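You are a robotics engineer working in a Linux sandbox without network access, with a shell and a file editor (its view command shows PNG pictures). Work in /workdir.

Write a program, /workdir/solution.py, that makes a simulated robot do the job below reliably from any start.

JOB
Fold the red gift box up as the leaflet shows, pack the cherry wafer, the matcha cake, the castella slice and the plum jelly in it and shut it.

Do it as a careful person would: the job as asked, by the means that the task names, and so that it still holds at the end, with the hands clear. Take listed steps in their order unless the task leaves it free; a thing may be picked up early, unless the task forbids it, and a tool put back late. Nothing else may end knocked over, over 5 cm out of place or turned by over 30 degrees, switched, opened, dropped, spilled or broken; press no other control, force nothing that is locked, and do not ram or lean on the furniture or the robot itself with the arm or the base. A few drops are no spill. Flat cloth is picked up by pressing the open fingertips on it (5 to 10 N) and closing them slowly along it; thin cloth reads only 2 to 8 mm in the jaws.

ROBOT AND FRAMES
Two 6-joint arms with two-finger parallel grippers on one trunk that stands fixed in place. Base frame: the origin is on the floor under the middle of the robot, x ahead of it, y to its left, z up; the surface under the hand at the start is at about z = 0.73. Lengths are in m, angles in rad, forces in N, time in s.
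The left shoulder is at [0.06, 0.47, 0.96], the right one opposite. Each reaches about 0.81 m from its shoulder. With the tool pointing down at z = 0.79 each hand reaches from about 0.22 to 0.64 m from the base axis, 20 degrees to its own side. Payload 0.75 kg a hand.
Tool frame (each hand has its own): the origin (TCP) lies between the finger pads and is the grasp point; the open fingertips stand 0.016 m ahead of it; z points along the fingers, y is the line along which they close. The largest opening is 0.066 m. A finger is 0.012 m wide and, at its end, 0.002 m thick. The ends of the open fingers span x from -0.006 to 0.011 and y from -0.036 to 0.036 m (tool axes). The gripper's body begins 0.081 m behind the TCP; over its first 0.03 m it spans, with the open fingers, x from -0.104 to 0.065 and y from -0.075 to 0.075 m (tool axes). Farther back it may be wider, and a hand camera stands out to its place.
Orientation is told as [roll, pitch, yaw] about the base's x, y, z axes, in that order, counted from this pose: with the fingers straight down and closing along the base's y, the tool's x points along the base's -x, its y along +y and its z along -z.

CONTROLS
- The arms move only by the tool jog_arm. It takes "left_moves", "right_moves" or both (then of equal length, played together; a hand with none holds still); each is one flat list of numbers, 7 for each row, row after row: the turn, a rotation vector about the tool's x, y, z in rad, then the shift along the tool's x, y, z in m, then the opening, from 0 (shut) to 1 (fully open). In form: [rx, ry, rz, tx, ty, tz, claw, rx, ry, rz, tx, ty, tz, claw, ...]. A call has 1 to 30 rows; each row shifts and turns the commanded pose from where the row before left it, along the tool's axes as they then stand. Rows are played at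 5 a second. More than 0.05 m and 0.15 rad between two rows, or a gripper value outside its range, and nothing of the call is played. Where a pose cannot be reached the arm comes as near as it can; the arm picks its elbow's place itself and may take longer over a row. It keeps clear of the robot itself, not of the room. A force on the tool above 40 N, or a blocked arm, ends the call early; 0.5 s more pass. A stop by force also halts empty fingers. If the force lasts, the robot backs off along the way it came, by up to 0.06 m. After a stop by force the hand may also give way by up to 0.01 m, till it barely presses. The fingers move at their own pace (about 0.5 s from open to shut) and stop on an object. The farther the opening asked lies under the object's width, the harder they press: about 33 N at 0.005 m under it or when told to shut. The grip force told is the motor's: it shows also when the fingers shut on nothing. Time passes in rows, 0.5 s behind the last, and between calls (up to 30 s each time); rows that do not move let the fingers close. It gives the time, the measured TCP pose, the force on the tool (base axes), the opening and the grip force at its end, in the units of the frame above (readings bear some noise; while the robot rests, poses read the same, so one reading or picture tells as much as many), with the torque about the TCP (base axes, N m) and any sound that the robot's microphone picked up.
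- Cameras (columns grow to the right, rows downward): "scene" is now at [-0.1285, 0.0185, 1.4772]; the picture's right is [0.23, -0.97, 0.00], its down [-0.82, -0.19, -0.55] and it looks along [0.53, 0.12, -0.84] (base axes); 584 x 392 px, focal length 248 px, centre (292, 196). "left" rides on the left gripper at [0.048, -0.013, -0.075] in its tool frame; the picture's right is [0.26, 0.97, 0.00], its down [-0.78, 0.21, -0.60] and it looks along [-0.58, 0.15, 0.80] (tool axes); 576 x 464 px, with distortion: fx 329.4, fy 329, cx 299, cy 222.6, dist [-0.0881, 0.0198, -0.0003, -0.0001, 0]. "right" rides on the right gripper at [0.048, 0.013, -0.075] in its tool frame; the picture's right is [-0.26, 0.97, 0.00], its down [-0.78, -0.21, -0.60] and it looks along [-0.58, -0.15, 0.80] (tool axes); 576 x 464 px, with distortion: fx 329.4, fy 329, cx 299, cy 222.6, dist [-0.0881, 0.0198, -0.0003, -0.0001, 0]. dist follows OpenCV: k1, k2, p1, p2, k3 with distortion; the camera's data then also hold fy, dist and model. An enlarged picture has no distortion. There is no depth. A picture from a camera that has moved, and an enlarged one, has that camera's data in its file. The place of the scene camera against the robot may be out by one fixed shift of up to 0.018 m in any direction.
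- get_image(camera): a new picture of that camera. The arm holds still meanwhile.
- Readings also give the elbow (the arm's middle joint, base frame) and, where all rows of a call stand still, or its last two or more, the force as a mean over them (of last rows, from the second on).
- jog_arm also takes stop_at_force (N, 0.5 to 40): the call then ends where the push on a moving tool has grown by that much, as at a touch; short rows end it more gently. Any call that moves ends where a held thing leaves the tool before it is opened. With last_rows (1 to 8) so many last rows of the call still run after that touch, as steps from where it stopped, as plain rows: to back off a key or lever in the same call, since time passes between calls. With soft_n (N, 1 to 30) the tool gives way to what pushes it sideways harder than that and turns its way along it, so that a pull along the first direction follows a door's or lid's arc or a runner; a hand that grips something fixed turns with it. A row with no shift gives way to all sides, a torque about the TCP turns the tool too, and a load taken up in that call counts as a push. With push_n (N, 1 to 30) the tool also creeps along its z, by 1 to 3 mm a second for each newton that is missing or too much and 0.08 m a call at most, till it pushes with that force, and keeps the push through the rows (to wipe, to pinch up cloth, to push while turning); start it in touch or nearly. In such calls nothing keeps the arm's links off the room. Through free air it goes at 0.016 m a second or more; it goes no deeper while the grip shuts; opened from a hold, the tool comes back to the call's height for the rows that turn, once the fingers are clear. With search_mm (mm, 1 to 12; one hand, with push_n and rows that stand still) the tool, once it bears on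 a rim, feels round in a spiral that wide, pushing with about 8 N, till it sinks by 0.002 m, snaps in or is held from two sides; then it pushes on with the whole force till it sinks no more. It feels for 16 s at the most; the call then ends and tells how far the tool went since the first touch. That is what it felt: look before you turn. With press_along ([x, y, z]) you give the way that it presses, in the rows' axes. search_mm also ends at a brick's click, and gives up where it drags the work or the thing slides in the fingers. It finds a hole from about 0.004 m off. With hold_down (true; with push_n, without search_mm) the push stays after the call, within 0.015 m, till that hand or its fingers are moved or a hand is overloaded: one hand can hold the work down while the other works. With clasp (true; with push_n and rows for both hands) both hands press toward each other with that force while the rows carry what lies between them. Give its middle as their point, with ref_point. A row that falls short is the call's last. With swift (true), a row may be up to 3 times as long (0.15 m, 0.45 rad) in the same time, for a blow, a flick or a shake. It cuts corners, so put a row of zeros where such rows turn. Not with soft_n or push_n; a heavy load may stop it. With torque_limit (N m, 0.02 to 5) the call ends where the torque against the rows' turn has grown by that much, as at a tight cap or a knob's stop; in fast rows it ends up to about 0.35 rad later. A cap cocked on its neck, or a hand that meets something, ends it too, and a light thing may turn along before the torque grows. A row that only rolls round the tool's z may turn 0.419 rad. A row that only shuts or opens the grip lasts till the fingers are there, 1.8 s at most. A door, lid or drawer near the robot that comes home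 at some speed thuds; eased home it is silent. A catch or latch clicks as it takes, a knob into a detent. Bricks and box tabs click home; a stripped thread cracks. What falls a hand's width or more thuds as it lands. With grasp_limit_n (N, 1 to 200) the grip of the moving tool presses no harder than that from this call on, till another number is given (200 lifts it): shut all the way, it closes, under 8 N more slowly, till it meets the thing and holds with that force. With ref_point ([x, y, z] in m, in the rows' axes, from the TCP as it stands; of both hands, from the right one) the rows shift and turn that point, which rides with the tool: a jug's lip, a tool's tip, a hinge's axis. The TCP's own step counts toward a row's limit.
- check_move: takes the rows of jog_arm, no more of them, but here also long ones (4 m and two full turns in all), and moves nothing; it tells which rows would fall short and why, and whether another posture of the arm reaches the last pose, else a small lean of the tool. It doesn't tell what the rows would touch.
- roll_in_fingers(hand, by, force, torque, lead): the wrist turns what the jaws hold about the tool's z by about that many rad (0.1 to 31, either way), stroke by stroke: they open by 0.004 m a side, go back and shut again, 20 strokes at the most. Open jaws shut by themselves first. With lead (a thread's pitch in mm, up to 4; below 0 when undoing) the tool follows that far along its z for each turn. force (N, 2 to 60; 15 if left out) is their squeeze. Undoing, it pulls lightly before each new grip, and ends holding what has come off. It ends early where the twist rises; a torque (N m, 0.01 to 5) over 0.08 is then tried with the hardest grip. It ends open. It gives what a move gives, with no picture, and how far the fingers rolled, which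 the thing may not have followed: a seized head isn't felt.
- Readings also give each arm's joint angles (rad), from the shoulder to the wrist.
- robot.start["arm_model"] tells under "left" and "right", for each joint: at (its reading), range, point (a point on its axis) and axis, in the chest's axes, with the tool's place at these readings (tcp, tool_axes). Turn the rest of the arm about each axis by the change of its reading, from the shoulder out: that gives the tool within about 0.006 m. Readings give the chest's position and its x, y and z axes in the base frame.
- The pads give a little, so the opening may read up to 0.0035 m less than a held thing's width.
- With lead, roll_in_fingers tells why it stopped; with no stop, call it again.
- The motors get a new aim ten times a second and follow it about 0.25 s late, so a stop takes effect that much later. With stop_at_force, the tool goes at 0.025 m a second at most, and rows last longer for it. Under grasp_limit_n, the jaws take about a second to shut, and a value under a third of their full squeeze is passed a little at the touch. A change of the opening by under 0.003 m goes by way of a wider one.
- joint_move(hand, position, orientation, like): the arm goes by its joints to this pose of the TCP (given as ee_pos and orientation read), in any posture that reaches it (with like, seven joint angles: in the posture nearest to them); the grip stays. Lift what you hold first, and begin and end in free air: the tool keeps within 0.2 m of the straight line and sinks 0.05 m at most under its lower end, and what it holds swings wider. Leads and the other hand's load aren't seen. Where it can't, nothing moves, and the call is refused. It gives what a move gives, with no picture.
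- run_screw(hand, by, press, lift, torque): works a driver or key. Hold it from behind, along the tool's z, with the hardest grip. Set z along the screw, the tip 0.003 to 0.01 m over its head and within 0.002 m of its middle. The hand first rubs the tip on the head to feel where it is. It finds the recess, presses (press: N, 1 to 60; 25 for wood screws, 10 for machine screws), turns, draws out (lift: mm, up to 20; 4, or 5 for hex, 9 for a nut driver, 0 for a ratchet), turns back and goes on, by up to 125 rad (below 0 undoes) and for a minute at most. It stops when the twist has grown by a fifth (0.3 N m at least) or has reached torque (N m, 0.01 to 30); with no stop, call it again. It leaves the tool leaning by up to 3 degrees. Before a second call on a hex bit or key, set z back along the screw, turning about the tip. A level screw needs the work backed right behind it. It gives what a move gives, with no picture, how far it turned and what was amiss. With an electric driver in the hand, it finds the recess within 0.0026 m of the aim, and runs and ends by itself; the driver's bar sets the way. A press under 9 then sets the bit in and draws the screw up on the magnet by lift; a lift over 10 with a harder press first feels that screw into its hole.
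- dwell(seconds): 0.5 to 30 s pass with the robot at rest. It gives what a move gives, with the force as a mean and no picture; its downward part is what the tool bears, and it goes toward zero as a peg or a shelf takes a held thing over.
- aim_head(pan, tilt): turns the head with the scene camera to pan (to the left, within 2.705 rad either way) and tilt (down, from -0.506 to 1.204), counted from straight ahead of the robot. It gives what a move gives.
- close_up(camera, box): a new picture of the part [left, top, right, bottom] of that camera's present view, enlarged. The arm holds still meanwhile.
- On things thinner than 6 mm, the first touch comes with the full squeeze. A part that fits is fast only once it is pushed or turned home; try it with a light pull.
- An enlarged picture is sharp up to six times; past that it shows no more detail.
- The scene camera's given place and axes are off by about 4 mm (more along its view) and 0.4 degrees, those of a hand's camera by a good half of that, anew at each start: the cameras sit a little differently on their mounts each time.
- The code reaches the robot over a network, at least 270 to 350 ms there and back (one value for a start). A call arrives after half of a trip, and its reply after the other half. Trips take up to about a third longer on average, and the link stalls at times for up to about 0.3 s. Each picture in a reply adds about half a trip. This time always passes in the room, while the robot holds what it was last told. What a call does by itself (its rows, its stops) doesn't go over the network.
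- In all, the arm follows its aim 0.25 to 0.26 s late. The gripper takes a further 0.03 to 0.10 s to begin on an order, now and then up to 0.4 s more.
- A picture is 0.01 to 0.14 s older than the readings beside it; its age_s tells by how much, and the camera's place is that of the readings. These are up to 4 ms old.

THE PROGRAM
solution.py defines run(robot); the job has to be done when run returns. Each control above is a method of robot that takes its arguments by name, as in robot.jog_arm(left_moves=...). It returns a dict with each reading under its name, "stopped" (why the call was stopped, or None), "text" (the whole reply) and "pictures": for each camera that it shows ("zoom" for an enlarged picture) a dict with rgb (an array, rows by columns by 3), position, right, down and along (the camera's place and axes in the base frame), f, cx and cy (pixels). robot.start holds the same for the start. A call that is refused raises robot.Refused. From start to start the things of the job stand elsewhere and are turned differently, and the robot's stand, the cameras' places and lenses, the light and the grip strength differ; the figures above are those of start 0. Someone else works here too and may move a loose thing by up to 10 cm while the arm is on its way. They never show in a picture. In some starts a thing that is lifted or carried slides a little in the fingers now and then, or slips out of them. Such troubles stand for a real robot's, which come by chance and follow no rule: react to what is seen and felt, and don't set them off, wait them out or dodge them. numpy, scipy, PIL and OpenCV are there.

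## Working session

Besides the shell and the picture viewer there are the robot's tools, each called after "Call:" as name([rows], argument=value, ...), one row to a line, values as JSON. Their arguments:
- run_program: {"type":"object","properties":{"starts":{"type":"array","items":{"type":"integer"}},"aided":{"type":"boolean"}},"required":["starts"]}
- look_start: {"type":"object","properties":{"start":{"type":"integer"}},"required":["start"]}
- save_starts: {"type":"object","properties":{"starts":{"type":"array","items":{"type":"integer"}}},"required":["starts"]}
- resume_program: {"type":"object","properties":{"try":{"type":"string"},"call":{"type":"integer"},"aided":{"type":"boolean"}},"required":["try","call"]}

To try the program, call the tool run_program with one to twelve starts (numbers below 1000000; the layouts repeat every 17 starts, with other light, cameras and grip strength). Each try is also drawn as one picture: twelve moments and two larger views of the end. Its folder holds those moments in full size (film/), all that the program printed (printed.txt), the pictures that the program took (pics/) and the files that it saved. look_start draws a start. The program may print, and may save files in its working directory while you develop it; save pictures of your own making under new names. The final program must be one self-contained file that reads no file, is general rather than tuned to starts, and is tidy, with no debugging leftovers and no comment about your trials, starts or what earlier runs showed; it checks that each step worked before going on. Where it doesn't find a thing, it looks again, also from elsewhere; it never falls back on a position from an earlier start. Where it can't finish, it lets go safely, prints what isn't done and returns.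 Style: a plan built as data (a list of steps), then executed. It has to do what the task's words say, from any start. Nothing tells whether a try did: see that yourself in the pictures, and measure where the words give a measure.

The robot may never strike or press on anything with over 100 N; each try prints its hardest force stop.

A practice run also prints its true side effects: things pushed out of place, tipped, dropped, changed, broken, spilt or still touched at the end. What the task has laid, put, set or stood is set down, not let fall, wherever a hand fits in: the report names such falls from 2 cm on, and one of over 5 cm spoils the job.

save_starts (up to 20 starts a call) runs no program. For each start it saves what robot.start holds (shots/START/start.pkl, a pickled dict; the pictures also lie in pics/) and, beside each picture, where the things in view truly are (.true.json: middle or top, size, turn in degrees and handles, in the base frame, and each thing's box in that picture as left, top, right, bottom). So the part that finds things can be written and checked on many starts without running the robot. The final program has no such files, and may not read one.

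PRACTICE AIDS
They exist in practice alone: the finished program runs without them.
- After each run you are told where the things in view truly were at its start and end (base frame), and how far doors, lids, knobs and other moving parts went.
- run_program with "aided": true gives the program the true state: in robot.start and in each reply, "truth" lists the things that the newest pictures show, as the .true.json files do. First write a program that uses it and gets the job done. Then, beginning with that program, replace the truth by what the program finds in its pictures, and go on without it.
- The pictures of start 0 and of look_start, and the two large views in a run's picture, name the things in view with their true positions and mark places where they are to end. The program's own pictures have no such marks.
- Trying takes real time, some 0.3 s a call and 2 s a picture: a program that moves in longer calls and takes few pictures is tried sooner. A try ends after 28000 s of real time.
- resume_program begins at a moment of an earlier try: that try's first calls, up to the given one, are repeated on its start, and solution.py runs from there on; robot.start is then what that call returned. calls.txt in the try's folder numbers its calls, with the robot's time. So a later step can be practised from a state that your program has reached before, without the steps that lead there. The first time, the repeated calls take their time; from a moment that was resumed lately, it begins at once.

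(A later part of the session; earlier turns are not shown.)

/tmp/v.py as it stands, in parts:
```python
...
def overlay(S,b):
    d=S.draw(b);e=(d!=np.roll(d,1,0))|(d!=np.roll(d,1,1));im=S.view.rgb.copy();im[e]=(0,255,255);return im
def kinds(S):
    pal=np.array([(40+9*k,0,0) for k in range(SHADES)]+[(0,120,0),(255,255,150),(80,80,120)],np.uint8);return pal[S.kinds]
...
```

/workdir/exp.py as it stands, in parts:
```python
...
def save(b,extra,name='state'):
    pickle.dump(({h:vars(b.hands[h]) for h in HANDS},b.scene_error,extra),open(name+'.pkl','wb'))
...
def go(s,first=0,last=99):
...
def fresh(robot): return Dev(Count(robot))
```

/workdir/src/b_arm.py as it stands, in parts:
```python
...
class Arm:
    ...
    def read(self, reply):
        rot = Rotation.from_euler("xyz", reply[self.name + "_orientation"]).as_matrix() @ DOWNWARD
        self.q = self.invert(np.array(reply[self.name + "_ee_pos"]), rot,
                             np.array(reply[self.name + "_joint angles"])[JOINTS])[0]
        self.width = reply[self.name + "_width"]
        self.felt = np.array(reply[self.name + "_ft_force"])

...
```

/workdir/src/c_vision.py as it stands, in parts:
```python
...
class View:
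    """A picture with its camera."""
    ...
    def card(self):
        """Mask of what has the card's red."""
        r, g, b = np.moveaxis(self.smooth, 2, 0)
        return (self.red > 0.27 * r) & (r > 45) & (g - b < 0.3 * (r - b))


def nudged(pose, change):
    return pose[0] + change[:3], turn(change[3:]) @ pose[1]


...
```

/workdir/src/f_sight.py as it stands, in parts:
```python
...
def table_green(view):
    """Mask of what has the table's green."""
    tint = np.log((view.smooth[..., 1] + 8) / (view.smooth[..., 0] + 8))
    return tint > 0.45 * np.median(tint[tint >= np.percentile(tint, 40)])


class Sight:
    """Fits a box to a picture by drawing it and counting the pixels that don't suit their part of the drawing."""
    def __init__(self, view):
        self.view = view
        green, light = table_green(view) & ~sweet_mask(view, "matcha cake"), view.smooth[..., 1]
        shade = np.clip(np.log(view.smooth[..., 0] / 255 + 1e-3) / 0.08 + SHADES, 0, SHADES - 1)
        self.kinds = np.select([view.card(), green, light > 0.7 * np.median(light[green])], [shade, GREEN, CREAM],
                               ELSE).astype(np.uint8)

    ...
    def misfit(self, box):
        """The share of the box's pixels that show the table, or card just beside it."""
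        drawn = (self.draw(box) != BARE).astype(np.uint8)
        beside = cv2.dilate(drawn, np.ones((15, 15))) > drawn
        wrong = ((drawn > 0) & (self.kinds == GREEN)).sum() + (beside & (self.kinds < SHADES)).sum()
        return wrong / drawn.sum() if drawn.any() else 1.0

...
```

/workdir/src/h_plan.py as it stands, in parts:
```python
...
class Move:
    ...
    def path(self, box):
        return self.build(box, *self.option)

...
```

```bash
cd /workdir; ls -la --time-style=full-iso runs/070_start1/pics | awk '{print $7,$9}' | grep png | cut -c1-8,19- | tr '\n' ' '; cat > /tmp/m.py <<'E'
import sys;sys.path.insert(0,'/workdir');sys.path.insert(0,'/tmp')
from v import *
def load(run,n,pic):
    d=pickle.load(open(glob.glob('/workdir/runs/%s*/n%d.pkl'%(run,n))[0],'rb'))
    v=View(dev.load(glob.glob('/workdir/runs/%s*/pics/%s'%(run,pic))[0]));v.place,v.rot=nudged(v.told,d[1])
    return Sight(v),d[2]
if __name__=='__main__':
    S,b=load(sys.argv[1],int(sys.argv[2]),sys.argv[3]);print(S.misfit(b))
    Image.fromarray(np.hstack([overlay(S,b),kinds(S)])).save('/workdir/pics/s.png')
E
python3 /tmp/m.py 070 70 $(ls runs/070_start1/pics | grep zoom.png | tail -2 | head -1)
```

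```text
00:00:00 000_left.png 00:00:00 000_right.png 00:00:00 000_scene.png 00:00:00 005_scene.png 00:00:00 006_zoom.png 00:00:00 008_left.png 00:00:00 011_left.png 00:00:00 013_left.png 00:00:00 016_left.png 00:00:00 018_left.png 00:00:00 021_left.png 00:00:00 023_left.png 00:00:00 027_right.png 00:00:00 030_right.png 00:00:00 032_right.png 00:00:00 035_right.png 00:00:00 037_right.png 00:00:00 040_right.png 00:00:00 042_right.png 00:00:00 046_scene.png 00:00:00 047_zoom.png 00:00:00 048_scene.png 00:00:00 049_zoom.png 00:00:00 052_zoom.png 00:00:00 065_scene.png 00:00:00 066_zoom.png 00:00:00 069_zoom.png 00:00:00 081_scene.png 00:00:00 082_zoom.png 00:00:00 085_zoom.png 00:00:00 088_scene.png 00:00:00 089_zoom.png 00:00:00 091_zoom.png 00:00:00 095_scene.png 00:00:00 096_zoom.png 00:00:00 098_zoom.png 00:00:00 102_scene.png 00:00:00 103_zoom.png 00:00:00 105_zoom.png 00:00:00 109_scene.png 00:00:00 110_zoom.png 0.06195719529052862
```

View /workdir/pics/s.png

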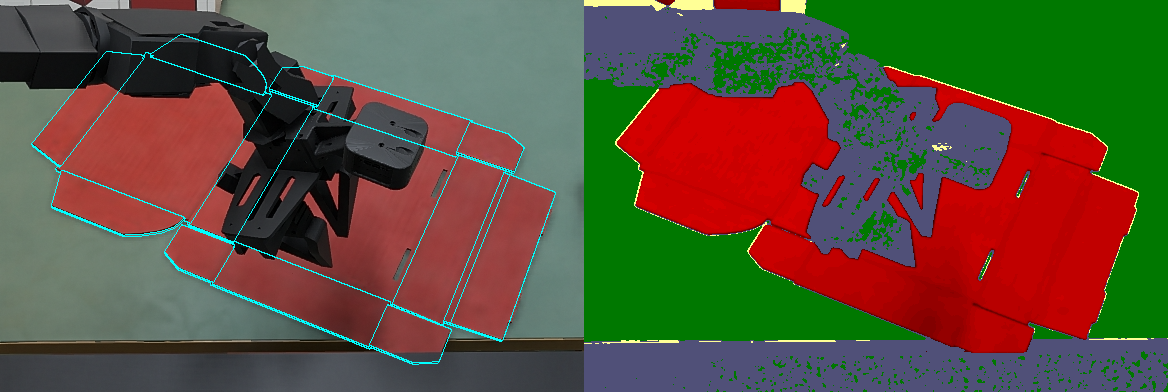

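```bash
cd /workdir; python3 - <<'E'
p='src/f_sight.py';s=open(p).read()
s=s.replace('''    return tint > 0.45 * np.median(tint[tint >= np.percentile(tint, 40)])
''','''    light = view.smooth[..., 1]
    bright = (light > 0.6 * np.percentile(light, 90)) & ~view.card()
    if not bright.any():
        return bright
    return (tint > 0.45 * np.median(tint[bright])) & (light > 0.42 * np.median(light[bright]))
''')
s=s.replace("light > 0.7 * np.median(light[green])","light > 0.65 * np.percentile(light, 90)")
open(p,'w').write(s)
E
python3 /tmp/m.py 070 70 105_zoom.png; python3 /tmp/v.py | cut -c1-170; cat > solution.py <<'E'
import sys;sys.path.insert(0,'/workdir')
from exp import *
def run(robot):
    go(fresh(robot))
E
```

```text
0.002678869345536012
049_start6/v37.pkl [ 0.5 -0.   0. ] mis 0.002  0.1 0.2
049_start6/v48.pkl [ 0.6 -0.3  0.1] mis 0.003  0.1 0.2
049_start6/v58.pkl [ 0.1 -0.2  0. ] mis 0.003  0.1 0.2
049_start6/v74.pkl [ 0.4 -0.6 -0. ] mis 0.003 ns 17+0 0.1 0.2
050_start6/v101.pkl [ 0.4  0.1 -0.1] mis 0.004 ns 64+6 0.2 0.4
050_start6/v82.pkl [ 0.3 -0.5  0.1] mis 0.003 ns 17+0 0.2 0.2
051_start6/v109.pkl [ 0.6 -0.1  0. ] mis 0.002 ns 59+0 0.1 0.3
051_start6/v126.pkl [-0.4  0.1 -0.2] mis 0.003 ns 58+1 *fs 59+0 0.1 0.4
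051_start6/v142.pkl [-0.   0.4 -0. ] mis 0.002 ns 57+0 *fs 72-0 0.1 0.9
051_start6/v149.pkl [ 0.8 -0.7  0.1] mis 0.003 ns 57+0 fs 72+1 0.2 0.4
051_start6/v165.pkl [ 0.3  0.1 -0.2] mis 0.003 *ns 73-1 fs 71+1 0.2 0.6
052_start6/v149.pkl [ 0.   0.  -0.1] mis 0.002 ns 58+0 *fs 84+1 *ffe -4-1 *fbe -4-1 0.1 1.2
052_start6/v171.pkl [0.5 0.5 0.1] mis 0.003 ns 92-0 *nfe -35+0 *nbe -34+1 fs 84+0 ffe -4+0 fbe -4-1 0.1 1.6
053_start6/v161.pkl [-0.2  0.6  0.1] mis 0.003 *ns 84-0 *nfe -5+2 *nbe -6+2 fs 84-1 ffe -5-1 fbe -5+0 0.1 1.0
053_start6/v168.pkl [-1. -1. -0.] mis 0.006 ns 84+0 nfe -5+0 nbe -6+1 fs 84+0 ffe -5+0 fbe -5-1 0.1 0.5
053_start6/v182.pkl [-0.7  0.1 -0.2] mis 0.004 ns 84+0 nfe 86-0 nbe -6+1 fs 84+0 ffe -5-1 fbe -5-2 0.1 0.5
053_start6/v189.pkl [ 0.3  0.5 -0.2] mis 0.003 ns 84-1 nfe 86-1 nbe -6+0 fs 84+0 ffe -5-1 fbe -5+0 0.2 0.5
053_start6/v203.pkl [ 0.7 -0.7  0. ] mis 0.002 ns 84-2 nfe 86+0 nbe -6+2 fs 84+2 ffe 86-0 fbe -5-1 0.1 0.4
053_start6/v210.pkl [-0.5  0.  -0. ] mis 0.003 ns 84+0 nfe 86+0 nbe -6+1 fs 84-0 ffe 86+0 fbe -5-1 0.1 0.4
053_start6/v224.pkl [ 0.5 -0.2  0. ] mis 0.002 ns 84-2 nfe 86+0 nbe -6+0 fs 84+1 ffe 86+1 fbe 86-0 0.2 0.6
053_start6/v231.pkl [ 0.1 -0.2  0.1] mis 0.003 ns 84-1 nfe 86+0 nbe -6+1 fs 83+1 ffe 86+0 fbe 86+0 0.1 0.4
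053_start6/v245.pkl [ 0.4 -0.4 -0.1] mis 0.002 ns 84-2 nfe 86+0 nbe 86-1 fs 83+2 ffe 86+0 fbe 86+0 0.1 0.5
054_start6/v263.pkl [-0.3  0.3 -0. ] mis 0.002 *fw 47+3 *iw 7-5 ns 84-0 nfe 86+0 nbe 86+0 fs 83+1 ffe 86+0 fbe 87+0 0.1 0.9
055_start6/v288.pkl [-0.1  0.3 -0.1] mis 0.013 *fw 52+16 *wt 31-32 *iw 68-59 0.1 0.8
058_start6/v288.pkl [-1.6  0.1 -0.4] mis 0.013 *fw 52+14 *wt 30-20 *iw 69-66 0.1 1.0
059_start6/v149.pkl [0.8 0.1 0. ] mis 0.003 ns 58+0 fs 91+1 *ffe -28+0 *fbe -28-1 0.1 0.9
059_start6/v163.pkl [ 0.6 -0.3  0. ] mis 0.002 ns 92-2 *nfe -34+1 *nbe -34+3 fs 91+1 ffe -28+0 fbe -28+0 0.1 1.0
059_start6/v170.pkl [ 0.7 -0.4  0.2] mis 0.003 ns 92-1 nfe -34-0 nbe -34+2 fs 91+1 ffe -28+0 fbe -28-1 0.1 0.5
059_start6/v184.pkl [ 0.5  0.1 -0.1] mis 0.003 ns 92-1 nfe 86-1 nbe -34+3 fs 91+0 ffe -28-0 fbe -28-1 0.1 0.5
059_start6/v198.pkl [-0.5 -0.4 -0.1] mis 0.006 ns 92-1 nfe 86+0 nbe -34+3 fs 91-0 ffe 86-1 fbe -28-0 0.1 0.4
059_start6/v205.pkl [-0.9  0.1 -0.2] mis 0.003 ns 92+0 nfe 86+0 nbe -34+0 fs 91-0 ffe 86+0 fbe -28+0 0.1 0.4
059_start6/v219.pkl [-0.7  0.  -0.1] mis 0.003 ns 92+0 nfe 86+0 nbe -34+0 fs 91+0 ffe 86+0 fbe 86+0 0.1 0.5
059_start6/v226.pkl [ 0.2  0.2 -0.1] mis 0.002 ns 92-1 nfe 86+0 nbe -34+2 fs 91+0 ffe 86+0 fbe 86+0 0.1 0.4
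059_start6/v240.pkl [ 0.5 -0.4  0.1] mis 0.002 ns 92-1 nfe 86+1 nbe 86-1 fs 91+1 ffe 86+0 fbe 86+0 0.1 0.4
059_start6/v257.pkl [ 0.8 -1.   0.2] mis 0.002 *fw 46+2 *iw 8-1 ns 90-2 nfe 87+1 nbe 85-0 fs 89+2 ffe 87+1 fbe 86+0 0.1 0.6
059_start6/v281.pkl [-0.1  0.1 -0.2] mis 0.001 *fw 52-0 *wt 56+13 *iw 33-14 ns 90+0 nfe 87-0 nbe 85+0 fs 90+0 ffe 87-1 fbe 86+0 0.1 1.1
060_start6/v282.pkl [-0.3  0.5 -0.2] mis 0.001 *fw 90+0 *wt 70+43 *iw 108-82 0.1 0.9
061_start6/v281.pkl [-0.1  0.1 -0. ] mis 0.002 *fw 90+1 *wt 82+39 *iw 97-83 0.1 0.8
062_start6/v300.pkl [-0.4  0.5 -0.3] mis 0.001 *nw 58-0 0.1 0.4
062_start6/v307.pkl [-0.4  0.1 -0.1] mis 0.001 nw 58+1 0.2 0.2
062_start6/v330.pkl [-0.1  0.3  0.1] mis 0.001 nw 100-1 0.1 0.2
062_start6/v337.pkl [-0.3 -0.  -0.1] mis 0.000 nw 100-2 0.1 0.2
062_start6/v355.pkl [-0.5 -0.1 -0.2] mis 0.001 nw 100-2 *fw 60+2 0.1 0.5
062_start6/v378.pkl [-0.5  0.2  0. ] mis 0.000 *nbe 82+0 nw 100+0 fw 99-0 0.1 0.5
062_start6/v395.pkl [-0.5 -0.1 -0. ] mis 0.000 *flap 56+0 nw 100+0 fw 98+0 0.1 0.5
062_start6/v418.pkl [-0.7 -0.  -0.1] mis 0.000 flap 100-0 nw 100-1 fw 98+0 0.1 0.3
063_start6/v441.pkl [ -8.8  -8.6 -17.6] mis 0.087 *bw 53-62 *lid 4+40 flap 100-1 *nbe 86-76 nw 100+15 fw 99+4 0.1 1.0
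064_start6/v449.pkl [-5.4 15.7  2.2] mis 0.035 *bw 42+12 lid 4-6 flap 100+14 nw 100+0 fw 99+0 0.1 0.7
064_start6/v474.pkl [   5.7 -120.4   -3.5] mis 0.219 *bw 53-20 *lid 57-42 flap 100+26 nw 100+52 fw 98-36 0.1 1.0
065_start6/v299.pkl [-0.3  0.5 -0.4] mis 0.001 nw 62-1 0.1 0.2
065_start6/v306.pkl [-0.7  0.4 -0.2] mis 0.001 nw 62+0 0.1 0.2
065_start6/v323.pkl [-0.5  0.1 -0.2] mis 0.001 nw 62+0 *fw 61+3 0.1 0.4
065_start6/v340.pkl [ 0.   0.7 -0.1] mis 0.001 flap 62+1 nw 62+0 fw 61+3 0.1 0.3
065_start6/v347.pkl [-0.3 -0.  -0.1] mis 0.000 flap 62+0 nw 62+1 fw 61+1 0.1 0.3
065_start6/v359.pkl [-0.8 -0.3 -0.3] mis 0.001 *flap 82-1 nw 62+0 fw 61+3 0.1 0.4
065_start6/v373.pkl [-3.3 11.   0.5] mis 0.038 bw 53+3 lid 4-7 flap 82+15 nw 62-4 *fw 54+19 0.1 0.6
067_start6/v380.pkl [-0.8  0.1  0.1] mis 0.000 nw 100+0 fw 99-0 0.1 0.3
067_start6/v397.pkl [-0.6  0.3 -0.1] mis 0.000 flap 53+1 nw 100-1 fw 99+0 0.1 0.4
067_start6/v434.pkl [-1.   0.3 -0.1] mis 0.003 flap 53+1 nw 100+0 fw 99+0 0.1 0.4
067_start6/v448.pkl [-24.4  62.7  18.4] mis 0.043 *bw 0+76 *lid -1-41 *flap 42+11 nw 100+22 fw 99+17 0.1 1.4
068_start6/v435.pkl [-1.   0.4 -0.1] mis 0.003 flap 53+1 nw 100+0 fw 99-1 0.1 0.3
068_start6/v449.pkl [-5.4  6.3  4.1] mis 0.043 *bw 31+21 *lid 29-24 flap 53-4 *nbe 86-15 nw 100-13 fw 99+2 0.1 0.8
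068_start6/v476.pkl [  4.2 -48.6 -21.7] mis 0.113 *bw 82-28 *lid 53-20 *flap 26-3 nw 100+0 fw 98+36 0.1 1.1
069_start6/v480.pkl [ 9.3 -0.2 85.8] mis 0.089 *bw 87-11 *lid 93+27 *flap 87-34 *nbe 89-0 nw 100+0 fw 99+0 0.1 1.8
070_start1/v40.pkl [0. 0. 0.] mis 0.001  0.1 0.2
070_start1/v52.pkl [0.2 0.5 0. ] mis 0.002  0.1 0.2
070_start1/v64.pkl [-0.3 -0.1  0.2] mis 0.003  0.1 0.2
070_start1/v70.pkl [-0.3 -0.1  0.2] mis 0.003  0.1 0.2
070_start1/v76.pkl [-0.3 -0.1  0.2] mis 0.002  0.1 0.2
070_start1/v82.pkl [-0.3 -0.1  0.2] mis 0.002  0.1 0.1
070_start1/v88.pkl [-0.3 -0.1  0.2] mis 0.003  0.1 0.1
```

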